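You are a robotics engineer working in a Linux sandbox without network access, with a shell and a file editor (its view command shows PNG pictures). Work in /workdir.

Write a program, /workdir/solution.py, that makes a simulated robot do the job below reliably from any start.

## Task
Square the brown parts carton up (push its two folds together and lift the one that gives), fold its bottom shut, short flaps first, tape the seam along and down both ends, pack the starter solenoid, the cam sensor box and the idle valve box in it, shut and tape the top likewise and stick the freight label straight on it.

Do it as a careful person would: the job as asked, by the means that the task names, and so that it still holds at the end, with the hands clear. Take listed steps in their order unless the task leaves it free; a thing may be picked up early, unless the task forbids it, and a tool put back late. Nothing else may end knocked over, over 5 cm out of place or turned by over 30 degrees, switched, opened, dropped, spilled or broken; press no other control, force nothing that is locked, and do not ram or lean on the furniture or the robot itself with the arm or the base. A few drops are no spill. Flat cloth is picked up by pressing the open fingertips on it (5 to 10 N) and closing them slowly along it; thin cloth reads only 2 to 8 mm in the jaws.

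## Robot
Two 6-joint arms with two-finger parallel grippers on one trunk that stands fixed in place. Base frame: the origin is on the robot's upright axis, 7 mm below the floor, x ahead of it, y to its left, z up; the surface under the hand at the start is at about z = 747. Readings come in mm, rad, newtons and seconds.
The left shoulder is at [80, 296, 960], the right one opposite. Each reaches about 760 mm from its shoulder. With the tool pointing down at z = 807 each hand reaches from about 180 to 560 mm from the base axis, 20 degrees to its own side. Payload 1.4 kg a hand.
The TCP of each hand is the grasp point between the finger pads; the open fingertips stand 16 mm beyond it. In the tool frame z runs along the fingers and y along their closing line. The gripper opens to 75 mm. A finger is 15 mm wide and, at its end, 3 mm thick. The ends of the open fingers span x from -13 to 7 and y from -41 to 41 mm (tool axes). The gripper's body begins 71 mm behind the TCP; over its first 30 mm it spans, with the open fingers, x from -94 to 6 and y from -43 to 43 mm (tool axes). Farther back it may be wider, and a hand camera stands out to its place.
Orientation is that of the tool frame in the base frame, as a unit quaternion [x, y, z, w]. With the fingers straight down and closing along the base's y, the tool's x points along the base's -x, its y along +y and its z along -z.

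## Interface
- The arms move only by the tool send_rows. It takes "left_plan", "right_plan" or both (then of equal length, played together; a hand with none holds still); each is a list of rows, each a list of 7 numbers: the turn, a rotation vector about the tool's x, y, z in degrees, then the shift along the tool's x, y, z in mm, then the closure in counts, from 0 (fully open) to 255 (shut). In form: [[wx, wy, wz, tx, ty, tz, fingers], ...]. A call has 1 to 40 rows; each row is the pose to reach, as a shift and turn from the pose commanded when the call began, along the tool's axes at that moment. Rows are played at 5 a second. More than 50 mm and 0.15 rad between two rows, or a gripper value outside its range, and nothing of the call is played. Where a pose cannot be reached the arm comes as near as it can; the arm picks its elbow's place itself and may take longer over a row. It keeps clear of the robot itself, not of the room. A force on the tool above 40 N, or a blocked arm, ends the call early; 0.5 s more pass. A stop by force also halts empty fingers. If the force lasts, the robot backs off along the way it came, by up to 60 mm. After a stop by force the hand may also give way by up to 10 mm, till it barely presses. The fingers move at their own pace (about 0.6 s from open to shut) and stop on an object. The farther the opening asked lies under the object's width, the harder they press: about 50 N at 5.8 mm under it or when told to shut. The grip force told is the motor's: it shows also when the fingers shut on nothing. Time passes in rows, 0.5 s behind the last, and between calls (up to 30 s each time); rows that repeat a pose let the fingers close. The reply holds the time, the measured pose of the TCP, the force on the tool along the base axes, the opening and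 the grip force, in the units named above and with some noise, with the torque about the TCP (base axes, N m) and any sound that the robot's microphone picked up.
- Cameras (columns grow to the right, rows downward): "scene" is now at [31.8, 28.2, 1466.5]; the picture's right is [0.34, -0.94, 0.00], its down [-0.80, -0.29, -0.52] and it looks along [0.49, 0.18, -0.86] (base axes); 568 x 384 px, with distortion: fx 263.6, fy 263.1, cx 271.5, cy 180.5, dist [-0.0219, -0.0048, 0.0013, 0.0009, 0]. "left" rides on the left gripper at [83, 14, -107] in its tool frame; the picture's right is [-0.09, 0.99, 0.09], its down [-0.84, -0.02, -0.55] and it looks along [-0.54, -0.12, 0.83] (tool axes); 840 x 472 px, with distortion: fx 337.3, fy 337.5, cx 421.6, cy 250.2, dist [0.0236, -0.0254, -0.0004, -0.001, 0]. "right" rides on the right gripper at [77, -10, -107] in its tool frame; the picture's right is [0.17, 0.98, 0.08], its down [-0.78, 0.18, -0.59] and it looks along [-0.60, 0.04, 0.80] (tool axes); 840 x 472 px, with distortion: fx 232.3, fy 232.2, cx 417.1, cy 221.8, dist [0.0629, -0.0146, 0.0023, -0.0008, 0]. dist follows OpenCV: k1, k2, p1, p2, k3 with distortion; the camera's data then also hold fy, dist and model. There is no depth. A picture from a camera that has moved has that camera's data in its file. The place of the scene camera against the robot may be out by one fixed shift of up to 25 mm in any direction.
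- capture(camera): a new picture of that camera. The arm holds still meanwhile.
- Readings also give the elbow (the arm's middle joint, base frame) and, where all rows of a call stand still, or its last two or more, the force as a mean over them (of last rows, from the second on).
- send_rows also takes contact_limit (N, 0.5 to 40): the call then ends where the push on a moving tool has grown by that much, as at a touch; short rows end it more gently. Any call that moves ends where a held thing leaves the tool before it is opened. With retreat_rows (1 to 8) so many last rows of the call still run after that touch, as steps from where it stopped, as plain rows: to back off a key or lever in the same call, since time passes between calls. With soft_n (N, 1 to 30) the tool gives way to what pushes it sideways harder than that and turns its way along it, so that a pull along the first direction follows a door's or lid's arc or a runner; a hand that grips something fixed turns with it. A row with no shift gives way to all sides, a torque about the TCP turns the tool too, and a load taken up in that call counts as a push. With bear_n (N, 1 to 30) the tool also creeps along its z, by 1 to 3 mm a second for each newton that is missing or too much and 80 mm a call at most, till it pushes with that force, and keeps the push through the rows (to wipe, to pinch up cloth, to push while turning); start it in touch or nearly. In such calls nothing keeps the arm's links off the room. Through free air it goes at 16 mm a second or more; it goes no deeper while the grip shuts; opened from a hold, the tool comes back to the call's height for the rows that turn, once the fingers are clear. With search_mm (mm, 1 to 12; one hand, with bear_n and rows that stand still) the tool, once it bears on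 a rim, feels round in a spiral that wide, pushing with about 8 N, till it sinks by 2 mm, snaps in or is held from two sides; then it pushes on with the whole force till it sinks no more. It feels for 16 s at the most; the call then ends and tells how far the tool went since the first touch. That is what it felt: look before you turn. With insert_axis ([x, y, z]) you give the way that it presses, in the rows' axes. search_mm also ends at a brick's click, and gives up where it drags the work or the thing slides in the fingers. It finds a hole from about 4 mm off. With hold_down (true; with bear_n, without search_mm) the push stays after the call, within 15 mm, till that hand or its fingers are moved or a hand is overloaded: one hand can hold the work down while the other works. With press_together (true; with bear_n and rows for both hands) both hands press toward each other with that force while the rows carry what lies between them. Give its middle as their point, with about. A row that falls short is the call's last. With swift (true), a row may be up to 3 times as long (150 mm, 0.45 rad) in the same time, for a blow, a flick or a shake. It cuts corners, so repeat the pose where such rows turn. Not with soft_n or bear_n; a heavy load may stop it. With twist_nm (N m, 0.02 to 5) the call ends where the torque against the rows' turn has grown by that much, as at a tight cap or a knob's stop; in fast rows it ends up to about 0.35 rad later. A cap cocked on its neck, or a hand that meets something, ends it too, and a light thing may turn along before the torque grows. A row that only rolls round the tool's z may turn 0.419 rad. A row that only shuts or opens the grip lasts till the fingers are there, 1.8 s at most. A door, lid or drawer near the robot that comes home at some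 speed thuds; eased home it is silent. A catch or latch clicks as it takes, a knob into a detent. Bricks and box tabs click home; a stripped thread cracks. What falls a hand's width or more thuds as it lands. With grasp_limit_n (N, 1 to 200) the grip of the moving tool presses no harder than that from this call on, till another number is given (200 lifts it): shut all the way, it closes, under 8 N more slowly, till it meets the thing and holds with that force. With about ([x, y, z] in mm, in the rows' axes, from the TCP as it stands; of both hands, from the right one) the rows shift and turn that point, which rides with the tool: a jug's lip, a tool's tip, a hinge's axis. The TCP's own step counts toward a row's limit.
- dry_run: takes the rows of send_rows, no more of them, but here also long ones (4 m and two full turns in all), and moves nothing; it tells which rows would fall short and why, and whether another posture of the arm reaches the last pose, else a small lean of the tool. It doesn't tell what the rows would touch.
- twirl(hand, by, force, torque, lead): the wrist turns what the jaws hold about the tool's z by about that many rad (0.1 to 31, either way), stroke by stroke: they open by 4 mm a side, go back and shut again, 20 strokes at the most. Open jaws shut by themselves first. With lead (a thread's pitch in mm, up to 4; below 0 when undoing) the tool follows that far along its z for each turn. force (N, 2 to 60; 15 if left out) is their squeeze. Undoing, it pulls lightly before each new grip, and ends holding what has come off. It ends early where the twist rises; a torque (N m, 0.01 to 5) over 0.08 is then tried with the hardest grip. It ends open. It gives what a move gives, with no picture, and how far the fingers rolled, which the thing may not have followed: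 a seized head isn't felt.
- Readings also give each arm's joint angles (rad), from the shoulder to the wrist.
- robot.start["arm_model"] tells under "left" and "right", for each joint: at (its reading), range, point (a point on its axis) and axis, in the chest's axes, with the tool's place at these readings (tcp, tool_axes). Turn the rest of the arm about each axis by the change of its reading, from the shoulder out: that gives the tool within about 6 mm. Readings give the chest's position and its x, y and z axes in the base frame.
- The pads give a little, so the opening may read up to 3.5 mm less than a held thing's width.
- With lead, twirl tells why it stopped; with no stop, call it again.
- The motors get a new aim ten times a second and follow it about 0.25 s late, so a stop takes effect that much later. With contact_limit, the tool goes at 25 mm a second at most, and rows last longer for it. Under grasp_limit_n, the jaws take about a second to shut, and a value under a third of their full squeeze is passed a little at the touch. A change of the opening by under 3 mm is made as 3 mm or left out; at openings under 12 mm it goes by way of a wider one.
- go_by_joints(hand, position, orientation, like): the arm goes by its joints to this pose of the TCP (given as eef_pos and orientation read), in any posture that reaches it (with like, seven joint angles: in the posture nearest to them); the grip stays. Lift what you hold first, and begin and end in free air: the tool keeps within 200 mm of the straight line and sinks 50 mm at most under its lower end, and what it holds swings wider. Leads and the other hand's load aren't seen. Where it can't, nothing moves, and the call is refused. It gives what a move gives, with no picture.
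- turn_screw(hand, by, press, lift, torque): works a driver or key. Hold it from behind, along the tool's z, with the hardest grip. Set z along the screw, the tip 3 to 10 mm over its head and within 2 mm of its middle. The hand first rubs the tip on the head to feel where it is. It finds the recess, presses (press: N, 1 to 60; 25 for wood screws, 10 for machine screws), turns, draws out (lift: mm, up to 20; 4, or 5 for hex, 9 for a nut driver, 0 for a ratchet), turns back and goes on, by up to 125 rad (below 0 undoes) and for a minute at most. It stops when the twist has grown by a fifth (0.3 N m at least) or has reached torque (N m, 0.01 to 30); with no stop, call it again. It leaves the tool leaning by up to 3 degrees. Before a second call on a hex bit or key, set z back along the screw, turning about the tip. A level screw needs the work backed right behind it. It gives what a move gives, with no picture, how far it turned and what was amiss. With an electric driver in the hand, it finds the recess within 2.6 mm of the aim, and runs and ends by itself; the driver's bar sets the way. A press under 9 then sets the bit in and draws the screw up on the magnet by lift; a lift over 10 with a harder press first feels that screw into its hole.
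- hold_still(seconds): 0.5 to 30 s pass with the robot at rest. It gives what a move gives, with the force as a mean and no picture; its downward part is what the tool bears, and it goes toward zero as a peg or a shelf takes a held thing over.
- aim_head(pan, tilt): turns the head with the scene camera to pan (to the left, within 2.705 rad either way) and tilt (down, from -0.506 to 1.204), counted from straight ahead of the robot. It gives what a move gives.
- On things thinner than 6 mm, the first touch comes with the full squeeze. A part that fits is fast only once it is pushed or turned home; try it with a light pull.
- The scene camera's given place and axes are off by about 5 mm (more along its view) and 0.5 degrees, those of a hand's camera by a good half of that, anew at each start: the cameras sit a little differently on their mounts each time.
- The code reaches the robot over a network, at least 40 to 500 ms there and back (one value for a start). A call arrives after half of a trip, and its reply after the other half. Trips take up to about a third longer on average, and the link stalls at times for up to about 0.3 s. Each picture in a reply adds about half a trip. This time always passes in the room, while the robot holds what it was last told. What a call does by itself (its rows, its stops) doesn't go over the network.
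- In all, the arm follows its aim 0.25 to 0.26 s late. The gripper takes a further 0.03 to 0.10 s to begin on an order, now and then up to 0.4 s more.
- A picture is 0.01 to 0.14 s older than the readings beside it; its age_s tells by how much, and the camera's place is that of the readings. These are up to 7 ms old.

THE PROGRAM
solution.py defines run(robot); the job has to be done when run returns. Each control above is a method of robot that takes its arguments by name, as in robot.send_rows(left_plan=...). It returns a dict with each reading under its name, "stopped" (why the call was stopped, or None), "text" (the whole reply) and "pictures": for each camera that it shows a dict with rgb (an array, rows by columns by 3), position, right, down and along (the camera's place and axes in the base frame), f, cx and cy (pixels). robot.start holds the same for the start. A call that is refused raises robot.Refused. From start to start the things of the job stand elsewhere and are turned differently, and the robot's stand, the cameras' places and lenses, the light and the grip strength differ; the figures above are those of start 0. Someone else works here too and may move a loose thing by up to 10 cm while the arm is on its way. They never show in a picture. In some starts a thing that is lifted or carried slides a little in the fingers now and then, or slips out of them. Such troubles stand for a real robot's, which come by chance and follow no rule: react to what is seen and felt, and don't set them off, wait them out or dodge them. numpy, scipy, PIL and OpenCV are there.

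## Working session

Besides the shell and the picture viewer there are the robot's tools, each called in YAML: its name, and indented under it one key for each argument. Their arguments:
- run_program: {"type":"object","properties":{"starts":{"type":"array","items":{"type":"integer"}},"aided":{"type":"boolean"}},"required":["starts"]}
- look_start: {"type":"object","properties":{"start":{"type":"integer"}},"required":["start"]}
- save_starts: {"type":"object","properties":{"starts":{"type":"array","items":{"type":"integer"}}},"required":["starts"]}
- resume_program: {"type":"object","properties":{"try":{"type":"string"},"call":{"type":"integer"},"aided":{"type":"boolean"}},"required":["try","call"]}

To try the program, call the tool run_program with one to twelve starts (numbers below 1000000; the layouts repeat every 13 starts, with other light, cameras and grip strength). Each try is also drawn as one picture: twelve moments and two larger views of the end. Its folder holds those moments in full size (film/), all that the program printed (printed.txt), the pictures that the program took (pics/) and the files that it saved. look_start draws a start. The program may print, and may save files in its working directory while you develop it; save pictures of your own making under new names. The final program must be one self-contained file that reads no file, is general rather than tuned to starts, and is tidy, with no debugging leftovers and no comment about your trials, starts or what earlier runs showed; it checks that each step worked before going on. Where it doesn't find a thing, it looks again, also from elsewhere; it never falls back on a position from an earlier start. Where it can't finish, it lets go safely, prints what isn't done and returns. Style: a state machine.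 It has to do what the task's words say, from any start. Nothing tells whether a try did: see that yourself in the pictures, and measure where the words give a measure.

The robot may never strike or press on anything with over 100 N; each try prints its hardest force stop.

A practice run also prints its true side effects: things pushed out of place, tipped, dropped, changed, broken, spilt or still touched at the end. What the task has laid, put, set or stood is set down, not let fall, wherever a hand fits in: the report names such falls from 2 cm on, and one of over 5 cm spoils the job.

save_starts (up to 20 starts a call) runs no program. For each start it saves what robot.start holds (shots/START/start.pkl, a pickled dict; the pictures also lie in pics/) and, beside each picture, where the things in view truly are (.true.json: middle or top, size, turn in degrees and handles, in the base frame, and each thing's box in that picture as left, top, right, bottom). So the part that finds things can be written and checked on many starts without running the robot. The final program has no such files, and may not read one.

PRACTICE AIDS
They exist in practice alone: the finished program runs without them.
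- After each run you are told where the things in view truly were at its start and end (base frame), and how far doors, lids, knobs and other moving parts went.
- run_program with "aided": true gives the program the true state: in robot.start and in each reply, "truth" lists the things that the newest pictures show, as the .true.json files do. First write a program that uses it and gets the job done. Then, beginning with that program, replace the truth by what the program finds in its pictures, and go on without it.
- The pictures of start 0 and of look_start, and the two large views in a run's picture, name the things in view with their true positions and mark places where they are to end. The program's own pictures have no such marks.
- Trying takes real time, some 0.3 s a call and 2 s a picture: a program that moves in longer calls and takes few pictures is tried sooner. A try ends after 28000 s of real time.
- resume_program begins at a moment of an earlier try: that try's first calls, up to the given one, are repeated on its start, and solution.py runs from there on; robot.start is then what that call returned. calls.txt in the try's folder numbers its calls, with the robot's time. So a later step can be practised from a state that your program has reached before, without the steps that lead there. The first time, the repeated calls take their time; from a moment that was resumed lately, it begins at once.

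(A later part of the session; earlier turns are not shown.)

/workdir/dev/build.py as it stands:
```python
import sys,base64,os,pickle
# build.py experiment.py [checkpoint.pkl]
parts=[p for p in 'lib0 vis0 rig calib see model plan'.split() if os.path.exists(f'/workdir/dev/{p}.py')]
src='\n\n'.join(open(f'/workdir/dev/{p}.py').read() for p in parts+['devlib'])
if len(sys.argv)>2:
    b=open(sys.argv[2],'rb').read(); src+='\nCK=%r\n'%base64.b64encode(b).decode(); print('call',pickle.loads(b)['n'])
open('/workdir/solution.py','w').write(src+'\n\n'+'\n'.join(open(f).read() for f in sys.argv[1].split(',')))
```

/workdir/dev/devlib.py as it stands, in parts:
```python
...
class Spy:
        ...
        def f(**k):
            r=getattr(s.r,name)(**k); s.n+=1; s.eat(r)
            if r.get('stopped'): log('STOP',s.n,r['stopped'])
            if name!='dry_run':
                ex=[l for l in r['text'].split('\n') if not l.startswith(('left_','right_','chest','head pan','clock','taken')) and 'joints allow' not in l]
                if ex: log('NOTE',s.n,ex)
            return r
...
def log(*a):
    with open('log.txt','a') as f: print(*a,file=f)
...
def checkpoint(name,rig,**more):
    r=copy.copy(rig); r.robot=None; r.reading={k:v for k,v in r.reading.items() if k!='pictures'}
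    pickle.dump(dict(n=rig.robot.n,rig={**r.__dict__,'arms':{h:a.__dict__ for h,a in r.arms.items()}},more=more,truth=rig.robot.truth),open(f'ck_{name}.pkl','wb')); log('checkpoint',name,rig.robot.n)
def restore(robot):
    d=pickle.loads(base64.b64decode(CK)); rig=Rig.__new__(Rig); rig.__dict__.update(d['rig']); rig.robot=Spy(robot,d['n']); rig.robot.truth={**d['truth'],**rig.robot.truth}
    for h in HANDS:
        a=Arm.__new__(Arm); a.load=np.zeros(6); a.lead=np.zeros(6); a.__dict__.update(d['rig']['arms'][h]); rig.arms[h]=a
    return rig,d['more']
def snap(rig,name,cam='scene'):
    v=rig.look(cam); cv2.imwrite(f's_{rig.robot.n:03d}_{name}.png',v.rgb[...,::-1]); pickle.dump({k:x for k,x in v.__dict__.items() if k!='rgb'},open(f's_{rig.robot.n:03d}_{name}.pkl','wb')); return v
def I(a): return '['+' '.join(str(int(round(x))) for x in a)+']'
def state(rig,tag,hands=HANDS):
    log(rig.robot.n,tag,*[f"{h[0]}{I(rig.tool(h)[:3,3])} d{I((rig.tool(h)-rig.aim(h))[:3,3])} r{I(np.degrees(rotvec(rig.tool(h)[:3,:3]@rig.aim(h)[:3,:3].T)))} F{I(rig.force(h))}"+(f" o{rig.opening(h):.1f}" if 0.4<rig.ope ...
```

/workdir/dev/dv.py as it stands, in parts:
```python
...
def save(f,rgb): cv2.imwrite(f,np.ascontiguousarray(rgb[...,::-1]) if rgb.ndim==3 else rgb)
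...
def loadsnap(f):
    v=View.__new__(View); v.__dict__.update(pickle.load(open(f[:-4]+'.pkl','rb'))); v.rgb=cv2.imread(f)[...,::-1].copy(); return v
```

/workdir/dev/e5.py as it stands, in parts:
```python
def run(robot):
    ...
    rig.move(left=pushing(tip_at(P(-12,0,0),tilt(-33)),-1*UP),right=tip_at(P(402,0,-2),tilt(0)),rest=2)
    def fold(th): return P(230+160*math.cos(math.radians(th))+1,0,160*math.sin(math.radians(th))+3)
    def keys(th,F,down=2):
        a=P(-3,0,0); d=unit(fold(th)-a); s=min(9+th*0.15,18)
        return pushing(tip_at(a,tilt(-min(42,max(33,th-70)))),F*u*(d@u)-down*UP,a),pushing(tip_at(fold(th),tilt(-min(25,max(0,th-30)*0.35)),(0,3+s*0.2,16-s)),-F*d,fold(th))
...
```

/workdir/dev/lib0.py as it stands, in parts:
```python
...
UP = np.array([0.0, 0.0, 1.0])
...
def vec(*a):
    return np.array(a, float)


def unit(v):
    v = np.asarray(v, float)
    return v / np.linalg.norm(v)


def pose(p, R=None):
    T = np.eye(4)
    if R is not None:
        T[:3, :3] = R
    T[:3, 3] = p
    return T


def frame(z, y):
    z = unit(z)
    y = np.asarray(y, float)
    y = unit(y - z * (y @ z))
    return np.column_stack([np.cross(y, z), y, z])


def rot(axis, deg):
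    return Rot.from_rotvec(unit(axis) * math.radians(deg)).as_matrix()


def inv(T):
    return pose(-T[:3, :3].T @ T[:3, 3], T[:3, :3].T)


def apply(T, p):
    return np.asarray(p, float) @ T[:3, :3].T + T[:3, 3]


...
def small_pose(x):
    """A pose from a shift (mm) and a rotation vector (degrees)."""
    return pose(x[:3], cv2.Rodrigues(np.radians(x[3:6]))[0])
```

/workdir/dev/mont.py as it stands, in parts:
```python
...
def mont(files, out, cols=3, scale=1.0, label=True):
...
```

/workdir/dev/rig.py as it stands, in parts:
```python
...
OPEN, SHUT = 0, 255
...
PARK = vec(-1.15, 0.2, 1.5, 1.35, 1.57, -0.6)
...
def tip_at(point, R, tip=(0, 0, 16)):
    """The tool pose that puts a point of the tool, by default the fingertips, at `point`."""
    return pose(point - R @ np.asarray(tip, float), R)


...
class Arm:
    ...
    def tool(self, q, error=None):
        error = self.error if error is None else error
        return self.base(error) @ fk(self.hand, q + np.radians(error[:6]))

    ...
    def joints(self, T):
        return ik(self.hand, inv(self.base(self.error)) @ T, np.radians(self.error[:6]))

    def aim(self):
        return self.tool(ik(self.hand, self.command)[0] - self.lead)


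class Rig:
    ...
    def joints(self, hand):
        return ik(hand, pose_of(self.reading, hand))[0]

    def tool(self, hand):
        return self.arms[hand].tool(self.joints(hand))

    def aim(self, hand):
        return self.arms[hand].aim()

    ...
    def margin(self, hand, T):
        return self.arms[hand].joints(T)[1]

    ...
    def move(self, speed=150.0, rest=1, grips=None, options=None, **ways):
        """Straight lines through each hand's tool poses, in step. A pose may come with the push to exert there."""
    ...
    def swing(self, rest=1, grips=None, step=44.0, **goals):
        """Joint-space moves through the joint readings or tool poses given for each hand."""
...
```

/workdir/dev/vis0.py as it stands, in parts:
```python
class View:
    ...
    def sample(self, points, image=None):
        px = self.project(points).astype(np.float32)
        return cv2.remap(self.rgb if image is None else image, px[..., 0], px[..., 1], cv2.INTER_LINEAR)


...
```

View /workdir/start0/pics/000_scene.png

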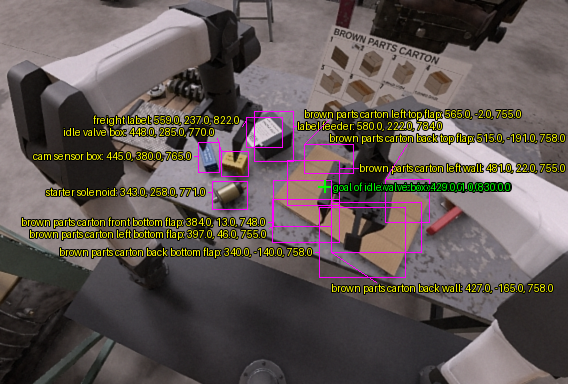

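```bash
cd /workdir && ls runs/011_start8 runs/011_start8/film runs/003_start8/pics runs/004_start8/pics | head -100; cat runs/011_start8/log.txt; cat shots/8/pics/000_scene.true.json | head -c 6000
```

```text
runs/003_start8/pics:
000_left.json
000_left.png
000_right.json
000_right.png
000_scene.json
000_scene.png
004_scene.json
004_scene.png
008_left.json
008_left.png
010_left.json
010_left.png
014_right.json
014_right.png
016_right.json
016_right.png
018_right.json
018_right.png
020_right.json
020_right.png

runs/004_start8/pics:
000_left.json
000_left.png
000_right.json
000_right.png
000_scene.json
000_scene.png
004_right.json
004_right.png
008_right.json
008_right.png
011_right.json
011_right.png
015_right.json
015_right.png
018_right.json
018_right.png
022_right.json
022_right.png
025_right.json
025_right.png
029_right.json
029_right.png
031_right.json
031_right.png
033_right.json
033_right.png
036_right.json
036_right.png
040_left.json
040_left.png
044_left.json
044_left.png
047_left.json
047_left.png
052_scene.json
052_scene.png
054_scene.json
054_scene.png
057_scene.json
057_scene.png
059_scene.json
059_scene.png
062_scene.json
062_scene.png
064_scene.json
064_scene.png

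runs/011_start8:
calls.txt
ck_155.pkl
ck_90.pkl
film
film.png
log.txt
pics
printed.txt
s_055_c.pkl
s_055_c.png
s_061_c.pkl
s_061_c.png
s_069_d.pkl
s_069_d.png
solution.py

runs/011_start8/film:
00_88s.png
01_89s.png
02_90s.png
03_96s.png
04_102s.png
05_108s.png
06_116s.png
07_117s.png
08_124s.png
09_137s.png
10_138s.png
11_138s.png
50 (30, 9) l[400 0 750] d[0 -2 3] r[-1 0 0] F[0 9 3] r[363 -381 817] d[-1 3 -3] r[0 0 0] F[1 -8 2] W=26.8 
51 (45, 6) l[401 0 750] d[0 -1 2] r[-1 0 0] F[1 5 4] r[366 -360 850] d[1 -1 -1] r[0 0 0] F[-2 -5 2] W=41.0 
52 (60, 5) l[401 1 750] d[0 -1 2] r[-1 0 0] F[1 5 3] r[369 -332 876] d[0 -5 1] r[-2 0 0] F[-1 -6 2] W=54.5 
53 (75, 4) l[401 1 750] d[0 -1 2] r[0 0 0] F[-1 4 4] r[372 -293 898] d[-1 -4 6] r[-1 0 0] F[1 -3 4] W=70.7 
54 (90, 4) l[401 1 750] d[0 -1 2] r[0 0 0] F[-1 3 2] r[376 -248 907] d[-1 -1 10] r[0 -1 1] F[0 -2 8] W=87.1 
checkpoint 90 55
56 (110, 4) l[401 3 749] d[1 0 2] r[0 0 1] F[0 3 0] r[379 -190 888] d[-2 2 -1] r[1 0 0] F[-2 -3 0] W=116.0 lt=3 |[ 377 -134  738] y-96 t2
57 left off r[384 -183 884] d[2 9 -4] r[2 -1 0] F[0 0 2] W=116.5  |[ 379 -132  734] y-96 t0
58 (125, 4) r[389 -149 866] d[3 6 -3] r[2 -1 0] F[-1 -3 2] W=129.5  |[ 381 -127  734] y-96 t0
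59 (140, 4) r[390 -137 858] d[1 -12 16] r[-2 0 1] F[0 -6 6] W=135.0  |[ 382 -127  736] y-96 t1
60 (155, 4) r[388 -132 854] d[-2 -30 48] r[-6 1 3] F[0 -6 15] W=135.0  |[ 381 -125  734] y-96 t0
checkpoint 155 61
62 (140, 0) r[383 -143 850] d[-6 -18 9] r[-5 2 1] F[1 -2 1] W=134.4  |[ 380 -125  734] y-96 t0
63 (125, 0) r[383 -160 871] d[-2 -4 1] r[-2 1 0] F[0 -1 1] W=124.5  |[ 381 -123  734] y-96 t0
64 (110, 0) r[381 -193 887] d[-1 0 -1] r[0 0 0] F[0 1 0] W=111.4  |[ 381 -123  734] y-96 t0
65 (95, 0) r[377 -232 897] d[-1 1 -1] r[0 0 0] F[0 0 0] W=96.6  |[ 381 -123  734] y-96 t0
66 (80, 0) r[373 -274 894] d[-1 0 -1] r[0 0 0] F[0 1 0] W=88.4  |[ 381 -123  734] y-96 t0
67 (65, 0) r[370 -313 881] d[0 2 0] r[0 0 0] F[3 0 0] W=88.2  |[ 381 -123  734] y-96 t0
68 wait W=88.2  |[ 381 -123  734] y-96 t0
{"time_s": 0.0, "things": [{"name": "brown parts carton", "centre": [378.0, -123.0, 734.0], "size": [230.0, 101.0, 4.0], "yaw": -96.0, "tilt": 0, "foot_top_z": [732.0, 736.0]}, {"name": "starter solenoid", "centre": [320.0, 281.0, 756.0], "size": [97.0, 50.0, 46.0], "yaw": 68.0, "tilt": 0, "foot_top_z": [733.0, 779.0], "box": [189, 213, 224, 242]}, {"name": "brown parts carton inside", "top": [334.0, -118.0, 816.0], "size": [218.0, 148.0], "yaw": -96.0}, {"name": "cam sensor box", "centre": [309.0, 148.0, 752.0], "size": [98.0, 44.0, 39.0], "yaw": 46.0, "tilt": 0, "foot_top_z": [732.0, 772.0], "box": [237, 216, 274, 257]}, {"name": "idle valve box", "centre": [412.0, 137.0, 757.0], "size": [74.0, 54.0, 49.0], "yaw": 110.0, "tilt": 0, "foot_top_z": [732.0, 782.0], "box": [250, 187, 280, 217]}, {"name": "freight label", "centre": [549.0, 137.0, 808.0], "size": [76.0, 114.0, 0.0], "yaw": -69.0, "tilt": 0, "foot_top_z": [807.0, 808.0], "box": [257, 135, 289, 170]}, {"name": "brown parts carton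 left wall", "centre": [382.0, -88.0, 741.0], "moves": "turns", "axis": [-0.99, 0.1, 0.0], "pivot": [374.0, -167.0, 742.0], "now": 2.0, "shut_open": [90.0, 0.0], "box": [313, 202, 375, 244]}, {"name": "brown parts carton front bottom flap", "centre": [287.0, -113.0, 734.0], "handles": [[259.0, -73.0, 734.0]], "moves": "turns", "axis": [0.1, 0.99, 0.0], "pivot": [328.0, -117.0, 734.0], "now": 0.0, "shut_open": [90.0, 0.0], "box": [308, 246, 396, 282]}, {"name": "brown parts carton left bottom flap", "centre": [295.0, -79.0, 741.0], "handles": [[260.0, -101.0, 742.0]], "moves": "turns", "axis": [-0.1, -0.99, 0.03], "pivot": [335.0, -83.0, 741.0], "now": 0.0, "shut_open": [90.0, 0.0], "box": [308, 233, 372, 273]}, {"name": "brown parts carton back wall", "centre": [362.0, -282.0, 744.0], "moves": "turns", "axis": [-0.99, 0.1, 0.0], "pivot": [350.0, -396.0, 742.0], "now": 178.0, "shut_open": [90.0, 0.0], "box": [372, 211, 462, 264]}, {"name": "brown parts carton front top flap", "centre": [469.0, -132.0, 734.0], "handles": [[501.0, -135.0, 734.0]], "moves": "turns", "axis": [-0.1, -0.99, 0.0], "pivot": [429.0, -128.0, 734.0], "now": 0.0, "shut_open": [90.0, 0.0], "box": [325, 179, 378, 212]}, {"name": "brown parts carton left top flap", "centre": [469.0, -97.0, 741.0], "handles": [[501.0, -100.0, 741.0]], "moves": "turns", "axis": [0.1, 0.99, -0.03], "pivot": [428.0, -92.0, 741.0], "now": 0.0, "shut_open": [90.0, 0.0], "box": [319, 180, 375, 212]}, {"name": "brown parts carton back bottom flap", "centre": [271.0, -272.0, 744.0], "handles": [[235.0, -306.0, 744.0]], "moves": "turns", "axis": [-0.1, -0.99, 0.0], "pivot": [312.0, -277.0, 744.0], "now": 0.0, "shut_open": [90.0, 0.0], "box": [371, 245, 464, 295]}, {"name": "brown parts carton back top flap", "centre": [453.0, -291.0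, 744.0], "handles": [[485.0, -294.0, 744.0]], "moves": "turns", "axis": [0.1, 0.99, 0.0], "pivot": [412.0, -287.0, 744.0], "now": 0.0, "shut_open": [90.0, 0.0], "box": [376, 188, 458, 227]}, {"name": "label feeder", "centre": [574.0, 146.0, 770.0], "size": [120.0, 118.0, 75.0], "yaw": -69.0, "tilt": 0, "foot_top_z": [732.0, 807.0], "box": [255, 128, 294, 177]}, {"name": "red tape gun", "centre": [470.0, -464.0, 761.0], "size": [307.0, 125.0, 58.0], "yaw": -20.0, "tilt": 0, "foot_top_z": [732.0, 790.0], "handles": [[377.0, -448.0, 761.0]], "box": [455, 166, 514, 257]}]}
```

```bash
cd /workdir && cat dev/mont.py; python3 dev/mont.py /tmp/m.jpg 2 0.9 runs/004_start8/pics/0{04,08,11,15,18,22}_right.png; python3 dev/mont.py /tmp/m2.jpg 1 2 runs/011_start8/s_069_d.png
```

```text
import sys, cv2, numpy as np
def mont(files, out, cols=3, scale=1.0, label=True):
    ims=[]
    for f in files:
        im=cv2.imread(f) if isinstance(f,str) else f
        if scale!=1: im=cv2.resize(im,None,fx=scale,fy=scale,interpolation=cv2.INTER_AREA if scale<1 else cv2.INTER_CUBIC)
        if label and isinstance(f,str):
            cv2.putText(im,f[-34:],(3,14),0,0.45,(0,255,255),1)
        ims.append(im)
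    h=max(i.shape[0] for i in ims); w=max(i.shape[1] for i in ims)
    rows=(len(ims)+cols-1)//cols
    M=np.zeros((rows*h,cols*w,3),np.uint8)
    for k,i in enumerate(ims):
        M[(k//cols)*h:(k//cols)*h+i.shape[0],(k%cols)*w:(k%cols)*w+i.shape[1]]=i
    cv2.imwrite(out,M)
if __name__=='__main__':
    mont(sys.argv[4:],sys.argv[1],int(sys.argv[2]),float(sys.argv[3]))
```

View /tmp/m.jpg

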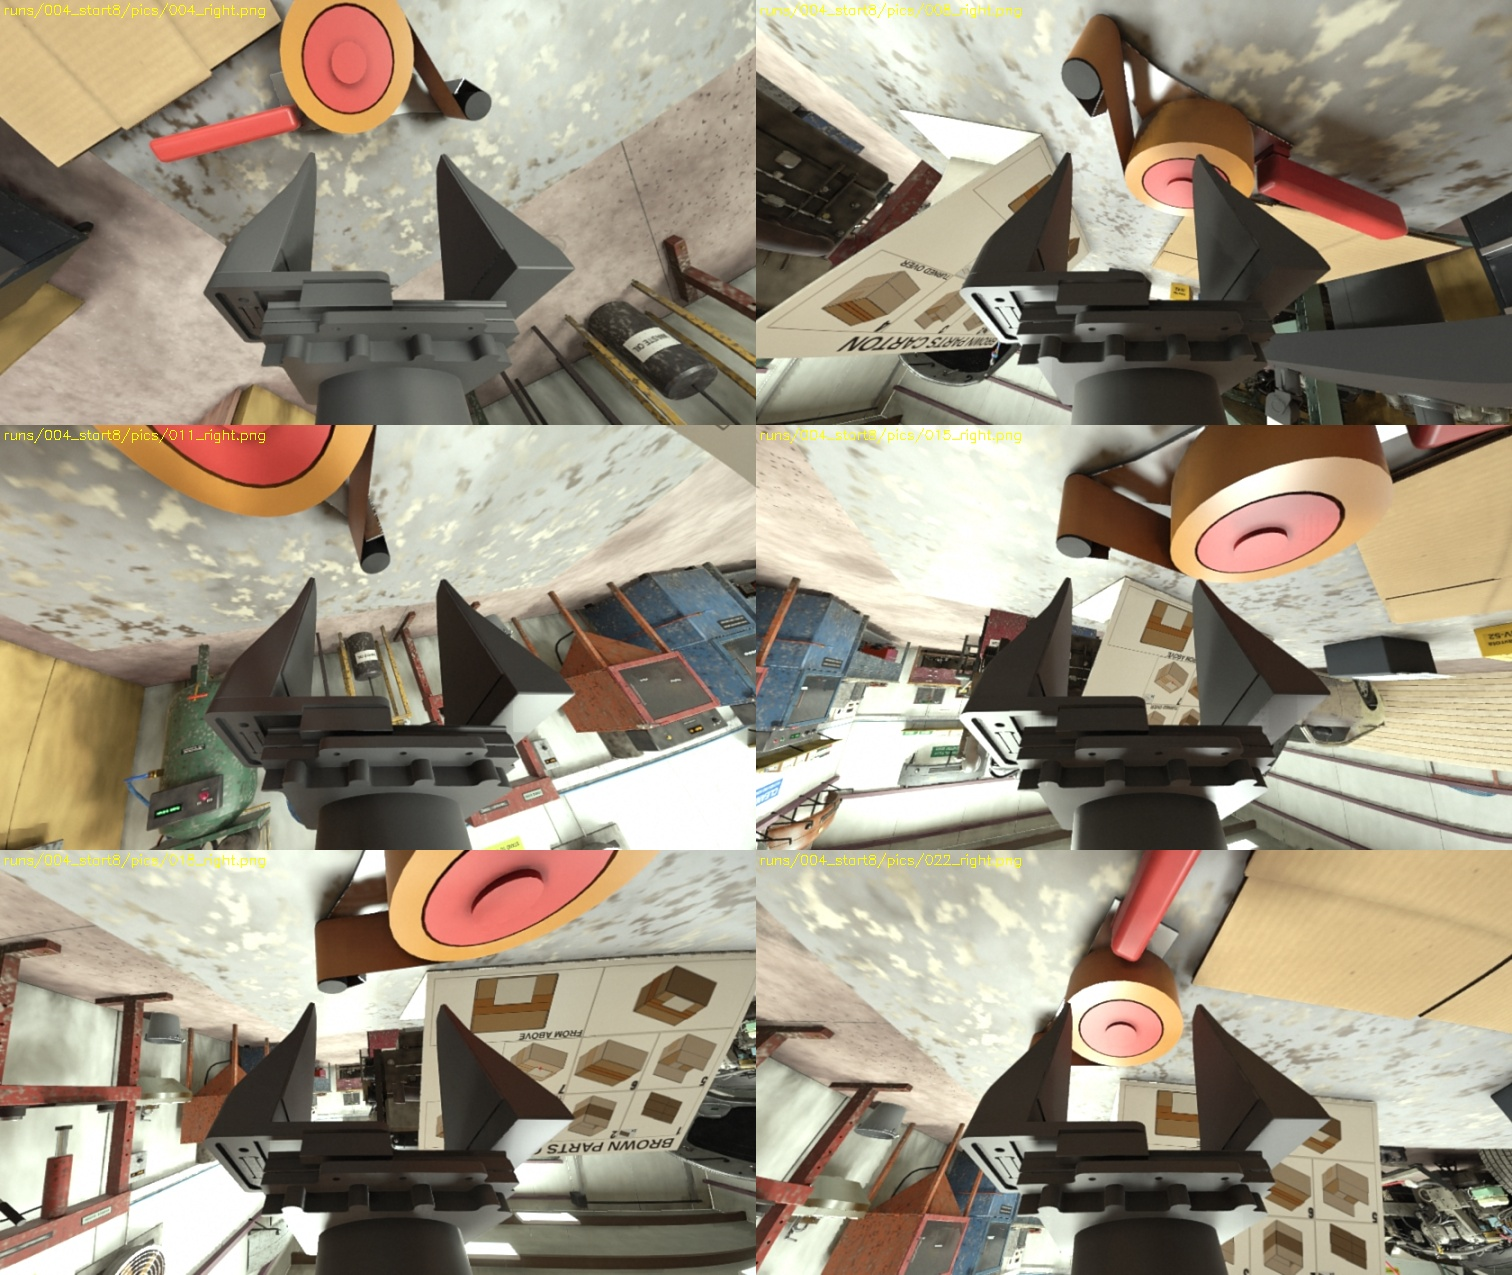

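View /tmp/m2.jpg

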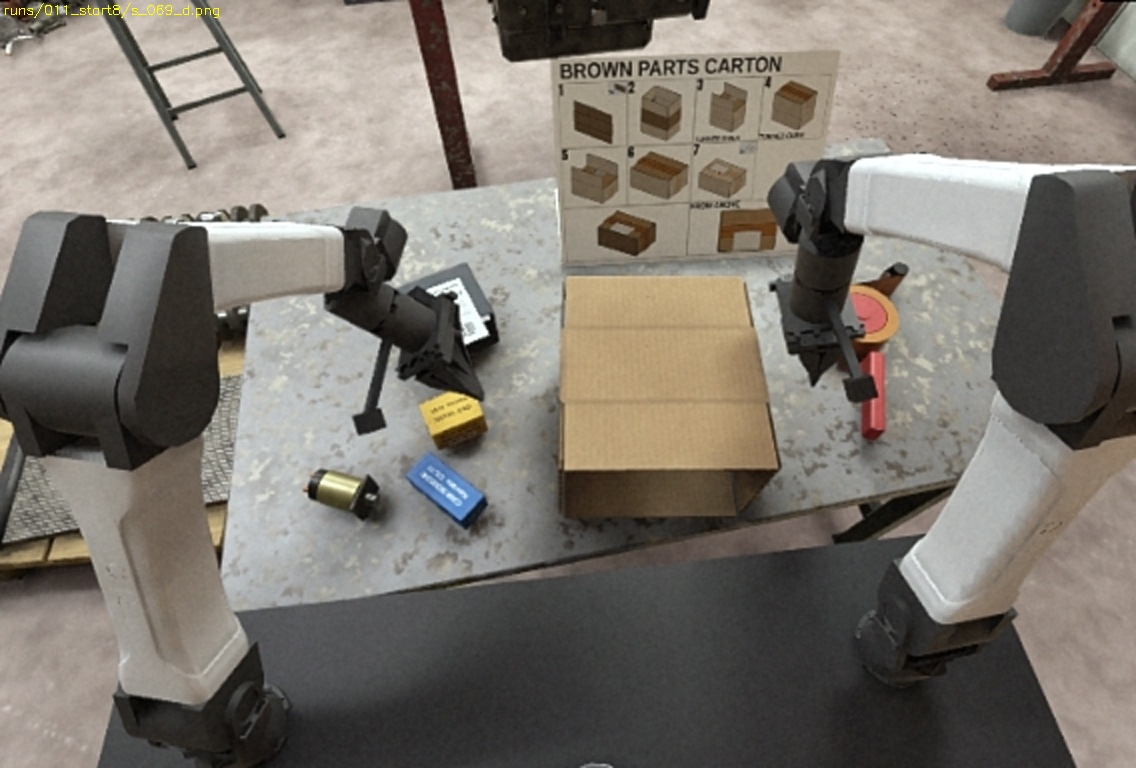

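```bash
cd /workdir && cat > dev/e6.py <<'EOF'
def cam_pose(rig,hand,at,along,down):
    """tool pose that puts the hand camera at `at`"""
    arm=rig.arms[hand]
    return pose(at,frame(along,down))@inv(arm.mount@small_pose(arm.error[12:]))
def run(robot):
    rig,M=restore(robot)
    C=pose([380.7,-204.4,rig.table],rot(UP,-95.5))@pose([-195,0,0])   # origin at left fold
    u,v=C[:3,0],C[:3,1]; P=lambda a,b,c:apply(C,[a,b,c])
    def tilt(deg): return frame(rot(v,deg)@-UP,-u)   # + : fingers point toward -u
    rig.move(right=tip_at(P(200,0,230),tilt(-25)))
    rig.swing(left=PARK,right=PARK,grips=dict(left=OPEN,right=OPEN))
    snap(rig,'sq'); state(rig,'sq',[]); checkpoint('sq',rig)
    G=pose([481,-466,rig.table],rot(UP,-20))
    for k,(p,t,yaw) in enumerate((((120,-40,215),10,90),((30,10,260),20,90),((-90,-17,230),20,90),((130,-40,200),0,0),((130,-45,160),0,130))):
        R=rot(UP,yaw-20)@rot([0,1,0],t)@frame(-UP,[0,-1,0]) if yaw else rot(UP,-20)@frame(-UP,[0,1,0])
        T=pose(apply(G,p)-R@rig.arms['right'].mount[:3,3],R)
        log(k,rig.margin('right',T),I(T[:3,3]))
        if rig.margin('right',T)<0: continue
        rig.swing(right=[pose([0,0,60])@rig.aim('right'),pose([0,0,60])@T,T] if k else T,rest=4); snap(rig,'g','right')
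EOF
python3 dev/build.py dev/e6.py runs/011_start8/ck_155.pkl
```

```text
call 61
```

resume_program:
  try: "runs/011_start8"
  call: 61
  aided: true

```text
start 8: the program crashed; ended at 117 s after 0 calls; force stops 0; side effects: wj carton right is still touched; wj carton left is still touched; picture: runs/012_start8/film.png
truly, at the start (base frame, mm): brown parts carton middle [378.0, -123.0, 734.0], turned -96.0 degrees; starter solenoid middle [320.0, 281.0, 756.0], turned 68.0 degrees; brown parts carton inside top [334.0, -118.0, 816.0], turned -96.0 degrees; cam sensor box middle [309.0, 148.0, 752.0], turned 46.0 degrees; idle valve box middle [412.0, 137.0, 757.0], turned 110.0 degrees; freight label middle [549.0, 137.0, 808.0], turned -69.0 degrees; brown parts carton left wall middle [382.0, -88.0, 741.0], turned to 2.0 degrees (shut 90.0, open 0.0); brown parts carton front bottom flap middle [287.0, -113.0, 734.0], turned to 0.0 degrees (shut 90.0, open 0.0); brown parts carton left bottom flap middle [295.0, -79.0, 741.0], turned to 0.0 degrees (shut 90.0, open 0.0); brown parts carton back wall middle [362.0, -282.0, 744.0], turned to 178.0 degrees (shut 90.0, open 0.0); brown parts carton front top flap middle [469.0, -132.0, 734.0], turned to 0.0 degrees (shut 90.0, open 0.0); brown parts carton left top flap middle [469.0, -97.0, 741.0], turned to 0.0 degrees (shut 90.0, open 0.0); brown parts carton back bottom flap middle [271.0, -272.0, 744.0], turned to 0.0 degrees (shut 90.0, open 0.0); brown parts carton back top flap middle [453.0, -291.0, 744.0], turned to 0.0 degrees (shut 90.0, open 0.0); label feeder middle [574.0, 146.0, 770.0], turned -69.0 degrees; red tape gun middle [470.0, -464.0, 761.0], turned -20.0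 degrees
truly, at the end (base frame, mm): brown parts carton middle [381.0, -125.0, 734.0], turned -96.0 degrees; starter solenoid middle [320.0, 281.0, 756.0], turned 68.0 degrees; brown parts carton inside top [337.0, -120.0, 816.0], turned -96.0 degrees; cam sensor box middle [309.0, 148.0, 752.0], turned 46.0 degrees; idle valve box middle [412.0, 138.0, 757.0], turned 109.0 degrees; freight label middle [549.0, 137.0, 808.0], turned -69.0 degrees; brown parts carton right wall middle [375.0, -184.0, 794.0], turned to 135.0 degrees (shut 90.0, open 0.0); brown parts carton left bottom flap middle [313.0, 57.0, 792.0], turned to 0.0 degrees (shut 90.0, open 0.0); brown parts carton right bottom flap middle [288.0, -175.0, 794.0], turned to -0.0 degrees (shut 90.0, open 0.0); brown parts carton back wall middle [393.0, -12.0, 851.0], turned to 45.0 degrees (shut 90.0, open 0.0); brown parts carton right top flap middle [462.0, -194.0, 794.0], turned to -0.0 degrees (shut 90.0, open 0.0); brown parts carton back bottom flap middle [303.0, -2.0, 851.0], turned to 0.0 degrees (shut 90.0, open 0.0); brown parts carton front bottom flap middle [290.0, -115.0, 734.0], turned to 0.0 degrees (shut 90.0, open 0.0); brown parts carton back top flap middle [484.0, -22.0, 851.0], turned to 0.0 degrees (shut 90.0, open 0.0); label feeder middle [574.0, 146.0, 770.0], turned -69.0 degrees; red tape gun middle [470.0, -464.0, 761.0], turned -20.0 degrees
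truly, parts that move: brown parts carton left wall turns from 90 (shut) to 0 (open) degrees: 2 at the start, 2 to 135 on the way, 135 at the end; brown parts carton front bottom flap turns from 90 (shut) to 0 (open) degrees: 0 at the start, 0 to 0 on the way, 0 at the end; brown parts carton left bottom flap turns from 90 (shut) to 0 (open) degrees: 0 at the start, 0 to 0 on the way, 0 at the end; brown parts carton back wall turns from 90 (shut) to 0 (open) degrees: 178 at the start, 45 to 178 on the way, 45 at the end; brown parts carton front top flap turns from 90 (shut) to 0 (open) degrees: 0 at the start, 0 to 0 on the way, 0 at the end; brown parts carton left top flap turns from 90 (shut) to 0 (open) degrees: 0 at the start, 0 to 3.4 on the way, 1.3 at the end; brown parts carton back bottom flap turns from 90 (shut) to 0 (open) degrees: 0 at the start, 0 to 0 on the way, 0 at the end; brown parts carton back top flap turns from 90 (shut) to 0 (open) degrees: 0 at the start, 0 to 0 on the way, 0 at the end
Traceback (most recent call last):
  File "solution.py", line 528, in run
    rig.move(right=tip_at(P(200,0,230),tilt(-25)))
    ~~~~~~~~^^^^^^^^^^^^^^^^^^^^^^^^^^^^^^^^^^^^^^
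  File "solution.py", line 345, in move
    raise Failed(f"the {h} hand cannot reach {np.round(T[:3, 3])} {np.round(q, 2)}")
<run_path>.Failed: the right hand cannot reach [ 383. -178.  936.] [0.5 0.7 1.2 1.6 1.9 0.6]
```

```bash
cd /workdir && ./last 2 0.9
```

```text
/workdir/runs/012_start8cat: /workdir/runs/012_start8/log.txt: No such file or directory
```

View /tmp/m.jpg

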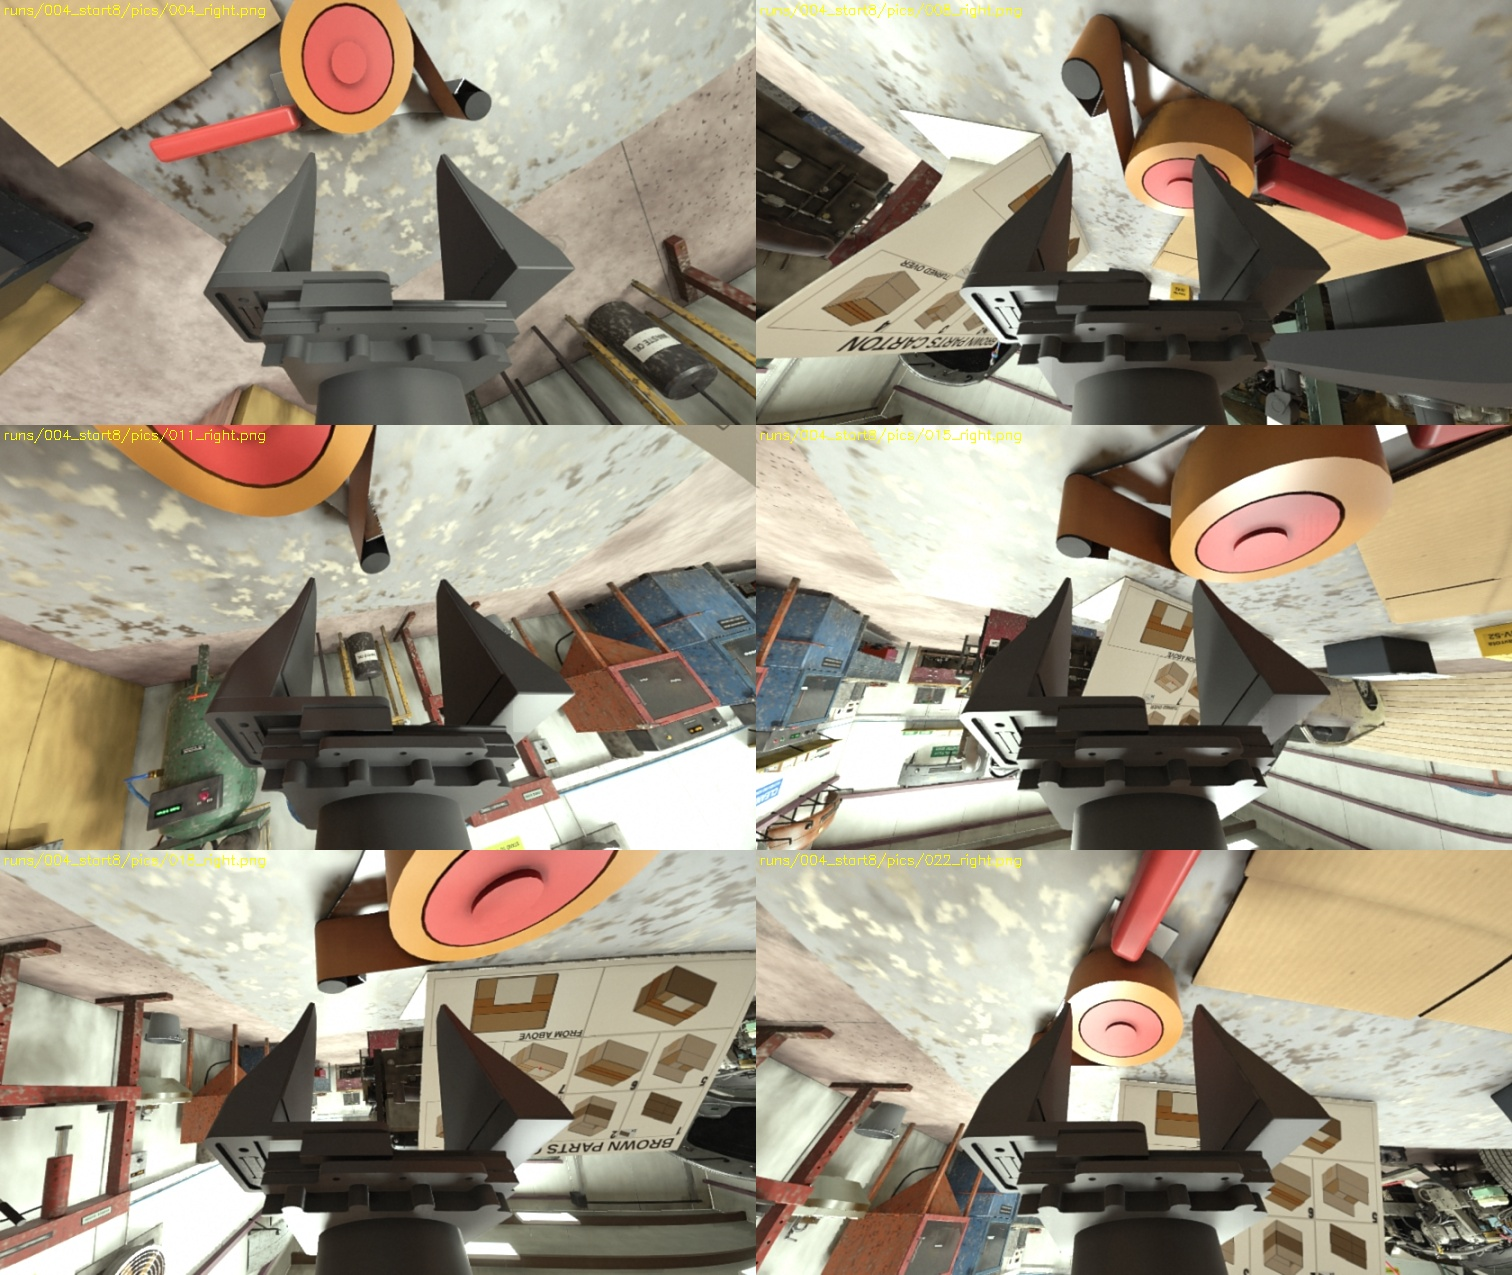

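```bash
cd /workdir && sed -i 's|^d=|rm -f /tmp/m.jpg; d=|' last && python3 - <<'EOF'
s=open('dev/e6.py').read()
s=s.replace("    rig.move(right=tip_at(P(200,0,230),tilt(-25)))\n","""    def fold(th): return P(230+160*math.cos(math.radians(th))+1,0,160*math.sin(math.radians(th))+3)
    rig.move(right=[tip_at(fold(th),tilt(-min(25,max(0,th-30)*0.35)),(0,6.6,-2)) for th in (125,110,95,80,65)])
""")
open('dev/e6.py','w').write(s)
EOF
python3 dev/build.py dev/e6.py runs/011_start8/ck_155.pkl
```

```text
call 61
```

resume_program:
  try: "runs/011_start8"
  call: 61
  aided: true

```text
start 8: the program crashed; ended at 125 s after 3 calls; force stops 0; side effects: none; picture: runs/013_start8/film.png
truly, at the start (base frame, mm): brown parts carton middle [378.0, -123.0, 734.0], turned -96.0 degrees; starter solenoid middle [320.0, 281.0, 756.0], turned 68.0 degrees; brown parts carton inside top [334.0, -118.0, 816.0], turned -96.0 degrees; cam sensor box middle [309.0, 148.0, 752.0], turned 46.0 degrees; idle valve box middle [412.0, 137.0, 757.0], turned 110.0 degrees; freight label middle [549.0, 137.0, 808.0], turned -69.0 degrees; brown parts carton left wall middle [382.0, -88.0, 741.0], turned to 2.0 degrees (shut 90.0, open 0.0); brown parts carton front bottom flap middle [287.0, -113.0, 734.0], turned to 0.0 degrees (shut 90.0, open 0.0); brown parts carton left bottom flap middle [295.0, -79.0, 741.0], turned to 0.0 degrees (shut 90.0, open 0.0); brown parts carton back wall middle [362.0, -282.0, 744.0], turned to 178.0 degrees (shut 90.0, open 0.0); brown parts carton front top flap middle [469.0, -132.0, 734.0], turned to 0.0 degrees (shut 90.0, open 0.0); brown parts carton left top flap middle [469.0, -97.0, 741.0], turned to 0.0 degrees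 (shut 90.0, open 0.0); brown parts carton back bottom flap middle [271.0, -272.0, 744.0], turned to 0.0 degrees (shut 90.0, open 0.0); brown parts carton back top flap middle [453.0, -291.0, 744.0], turned to 0.0 degrees (shut 90.0, open 0.0); label feeder middle [574.0, 146.0, 770.0], turned -69.0 degrees; red tape gun middle [470.0, -464.0, 761.0], turned -20.0 degrees
truly, at the end (base frame, mm): brown parts carton middle [381.0, -123.0, 734.0], turned -96.0 degrees; starter solenoid middle [320.0, 281.0, 756.0], turned 68.0 degrees; cam sensor box middle [309.0, 148.0, 752.0], turned 46.0 degrees; idle valve box middle [412.0, 138.0, 757.0], turned 109.0 degrees; freight label middle [549.0, 137.0, 808.0], turned -69.0 degrees; brown parts carton right bottom flap middle [281.0, -236.0, 816.0], turned to -0.0 degrees (shut 90.0, open 0.0); red tape gun middle [470.0, -464.0, 761.0], turned -20.0 degrees
truly, parts that move: brown parts carton left wall turns from 90 (shut) to 0 (open) degrees: 2 at the start, 2 to 135 on the way, 86 at the end; brown parts carton front bottom flap turns from 90 (shut) to 0 (open) degrees: 0 at the start, 0 to 0 on the way, 0 at the end; brown parts carton left bottom flap turns from 90 (shut) to 0 (open) degrees: 0 at the start, 0 to 0 on the way, 0 at the end; brown parts carton back wall turns from 90 (shut) to 0 (open) degrees: 178 at the start, 45 to 178 on the way, 94 at the end; brown parts carton front top flap turns from 90 (shut) to 0 (open) degrees: 0 at the start, 0 to 0 on the way, 0 at the end; brown parts carton left top flap turns from 90 (shut) to 0 (open) degrees: 0 at the start, 0 to 0 on the way, 0 at the end; brown parts carton back bottom flap turns from 90 (shut) to 0 (open) degrees: 0 at the start, 0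 to 0 on the way, 0 at the end; brown parts carton back top flap turns from 90 (shut) to 0 (open) degrees: 0 at the start, 0 to 0 on the way, 0 at the end
Traceback (most recent call last):
  File "solution.py", line 538, in run
    rig.swing(right=[pose([0,0,60])@rig.aim('right'),pose([0,0,60])@T,T] if k else T,rest=4); snap(rig,'g','right')
    ~~~~~~~~~^^^^^^^^^^^^^^^^^^^^^^^^^^^^^^^^^^^^^^^^^^^^^^^^^^^^^^^^^^^^^^^^^^^^^^^^^^^^^^^
  File "solution.py", line 363, in swing
    raise Failed(f"a pose is out of the {hand} hand's reach")
<run_path>.Failed: a pose is out of the right hand's reach
```

```bash
cd /workdir && ./last 2 0.9
```

```text
/workdir/runs/013_start8
64 sq  |[ 381 -123  734] y-96 t0
checkpoint sq 64
0 -0.884656176744229 [560 -642 860]
1 -0.19099305029648517 [488 -578 924]
2 0.49241563122720566 [366 -562 894]
```

```bash
cd /workdir && cat >> dev/devlib.py <<'EOF'
def viewpose(rig,hand,target,dist,along=(0,0,-1),floor=None):
    mount=rig.arms[hand].mount[:3,3]; best=None; along=unit(along)
    B=frame(along,[0.3,1,0.1]); q0=rig.joints(hand)
    for t in (0,8,16,24,32,42):
        for a in range(0,360,45) if t else (0,):
            d=B@rot(UP,a)@rot([1,0,0],t)@UP
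            for r in range(0,360,15):
                R=frame(d,B[:,1])@rot(UP,r)@rot([0,1,0],17)
                T=pose(target-dist*d-R@mount,R); q,m=rig.arms[hand].joints(T)
                if m>0.08 and apply(T,[0,0,16])[2]>(floor or rig.table+80):
                    s=t-10*min(m,.4)+2*np.abs(q-q0).max()
                    if best is None or s<best[0]: best=(s,T)
    return best[1]
def run(robot):
    import traceback
    try: main(robot)
    except Exception as e: log(' < '.join(f'{f.name}:{f.line[:70]}' for f in traceback.extract_tb(e.__traceback__)[:0:-1]),repr(e))
EOF
cat > dev/e6.py <<'EOF'
def main(robot):
    rig,M=restore(robot)
    G=pose([481,-466,rig.table],rot(UP,-20))
    for p,d in (((135,-45,54),170),((30,0,54),260),((-90,-17,40),220)):
        rig.swing(right=viewpose(rig,'right',apply(G,p),d),rest=4); snap(rig,'g','right')
EOF
python3 dev/build.py dev/e6.py runs/013_start8/ck_sq.pkl
```

```text
call 64
```

resume_program:
  try: "runs/013_start8"
  call: 64
  aided: true

```text
start 8: the program ran to its end; ended at 135 s after 6 calls; force stops 0; side effects: none; picture: runs/014_start8/film.png
truly, at the start (base frame, mm): brown parts carton middle [378.0, -123.0, 734.0], turned -96.0 degrees; starter solenoid middle [320.0, 281.0, 756.0], turned 68.0 degrees; brown parts carton inside top [334.0, -118.0, 816.0], turned -96.0 degrees; cam sensor box middle [309.0, 148.0, 752.0], turned 46.0 degrees; idle valve box middle [412.0, 137.0, 757.0], turned 110.0 degrees; freight label middle [549.0, 137.0, 808.0], turned -69.0 degrees; brown parts carton left wall middle [382.0, -88.0, 741.0], turned to 2.0 degrees (shut 90.0, open 0.0); brown parts carton front bottom flap middle [287.0, -113.0, 734.0], turned to 0.0 degrees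 (shut 90.0, open 0.0); brown parts carton left bottom flap middle [295.0, -79.0, 741.0], turned to 0.0 degrees (shut 90.0, open 0.0); brown parts carton back wall middle [362.0, -282.0, 744.0], turned to 178.0 degrees (shut 90.0, open 0.0); brown parts carton front top flap middle [469.0, -132.0, 734.0], turned to 0.0 degrees (shut 90.0, open 0.0); brown parts carton left top flap middle [469.0, -97.0, 741.0], turned to 0.0 degrees (shut 90.0, open 0.0); brown parts carton back bottom flap middle [271.0, -272.0, 744.0], turned to 0.0 degrees (shut 90.0, open 0.0); brown parts carton back top flap middle [453.0, -291.0, 744.0], turned to 0.0 degrees (shut 90.0, open 0.0); label feeder middle [574.0, 146.0, 770.0], turned -69.0 degrees; red tape gun middle [470.0, -464.0, 761.0], turned -20.0 degrees
truly, at the end (base frame, mm): brown parts carton middle [381.0, -123.0, 734.0], turned -96.0 degrees; starter solenoid middle [320.0, 281.0, 756.0], turned 68.0 degrees; cam sensor box middle [309.0, 148.0, 752.0], turned 46.0 degrees; idle valve box middle [412.0, 138.0, 757.0], turned 109.0 degrees; freight label middle [549.0, 137.0, 808.0], turned -69.0 degrees; brown parts carton right wall middle [368.0, -245.0, 816.0], turned to 86.0 degrees (shut 90.0, open 0.0); brown parts carton right top flap middle [455.0, -254.0, 816.0], turned to -0.0 degrees (shut 90.0, open 0.0); red tape gun middle [470.0, -464.0, 761.0], turned -20.0 degrees; brown parts carton right bottom flap middle [281.0, -236.0, 816.0], turned to -0.0 degrees (shut 90.0, open 0.0); brown parts carton back wall middle [380.0, -134.0, 898.0], turned to 94.0 degrees (shut 90.0, open 0.0); brown parts carton back top flap middle [471.0, -144.0, 898.0], turned to 0.0 degrees (shut 90.0, open 0.0); brown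 parts carton back bottom flap middle [289.0, -125.0, 898.0], turned to 0.0 degrees (shut 90.0, open 0.0); brown parts carton front bottom flap middle [290.0, -114.0, 734.0], turned to 0.0 degrees (shut 90.0, open 0.0); brown parts carton left wall middle [392.0, -13.0, 816.0], turned to 86.0 degrees (shut 90.0, open 0.0); brown parts carton left top flap middle [479.0, -23.0, 816.0], turned to 1.3 degrees (shut 90.0, open 0.0); brown parts carton left bottom flap middle [305.0, -4.0, 816.0], turned to 0.0 degrees (shut 90.0, open 0.0)
truly, parts that move: brown parts carton left wall turns from 90 (shut) to 0 (open) degrees: 2 at the start, 2 to 135 on the way, 86 at the end; brown parts carton front bottom flap turns from 90 (shut) to 0 (open) degrees: 0 at the start, 0 to 0 on the way, 0 at the end; brown parts carton left bottom flap turns from 90 (shut) to 0 (open) degrees: 0 at the start, 0 to 0 on the way, 0 at the end; brown parts carton back wall turns from 90 (shut) to 0 (open) degrees: 178 at the start, 45 to 178 on the way, 94 at the end; brown parts carton front top flap turns from 90 (shut) to 0 (open) degrees: 0 at the start, 0 to 0 on the way, 0 at the end; brown parts carton left top flap turns from 90 (shut) to 0 (open) degrees: 0 at the start, 0 to 1.3 on the way, 1.3 at the end; brown parts carton back bottom flap turns from 90 (shut) to 0 (open) degrees: 0 at the start, 0 to 0 on the way, 0 at the end; brown parts carton back top flap turns from 90 (shut) to 0 (open) degrees: 0 at the start, 0 to 0 on the way, 0 at the end
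```

```bash
cd /workdir && ./last 2 0.9; cat > /tmp/a.py <<'EOF'
for f in ('lib0','vis0','dv'): exec(open(f'/workdir/dev/{f}.py').read())
G=pose([481,-466,734.4],rot(UP,-20)); ims=[]
for f,z in zip(sorted(glob.glob('runs/014_start8/s_*.png')),(54,54,40)):
    v=loadsnap(f); print(apply(inv(G),v.T[:3,3]))
    X,Y=np.meshgrid(np.arange(-170,180,.45),np.arange(80,-80,-.45)); g=np.dstack([X,Y,0*X+z])
    im=v.sample(apply(G,g))[...,::-1].copy()
    for x in range(-160,180,20):
        for y in range(-60,80,20): cv2.circle(im,(int((x+170)/.45),int((80-y)/.45)),2 if x%100 or y else 4,(255,0,0),-1)
    ims.append(im)
mont(ims,'/tmp/m.jpg',1)
EOF
python3 /tmp/a.py
```

```text
/workdir/runs/014_start8
[107.7  -43.87 225.  ]
[ 29.07   4.8  314.53]
[-89.96 -12.34 261.46]cat: /workdir/runs/014_start8/log.txt: No such file or directory
```

View /tmp/m.jpg

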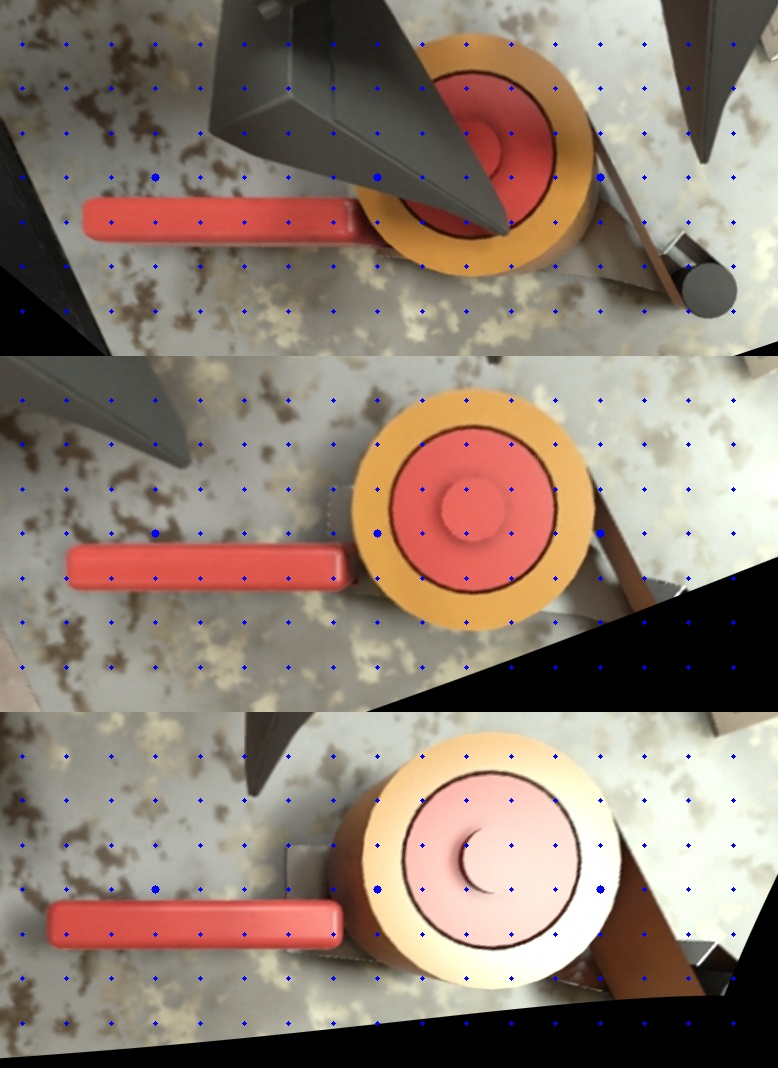

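```bash
cd /workdir && cat > dev/e7.py <<'EOF'
def main(robot):
    rig,M=restore(robot)
    for k,y in enumerate(([0,1,0],[1,0,0],[-1,0,0])):
        T=pose([380,-230,950],frame(-UP,y))
        if rig.margin('right',T)<0: continue
        rig.swing(right=T,grips=dict(right=SHUT if k==2 else OPEN),**({} if k else dict(left=viewpose(rig,'left',vec(400,-230,1040),300,(0,-1,0)))),rest=4); snap(rig,'h','left')
        np.save(f'tool{k}.npy',rig.tool('right'))
EOF
python3 dev/build.py dev/e7.py runs/013_start8/ck_sq.pkl
```

```text
call 64
```

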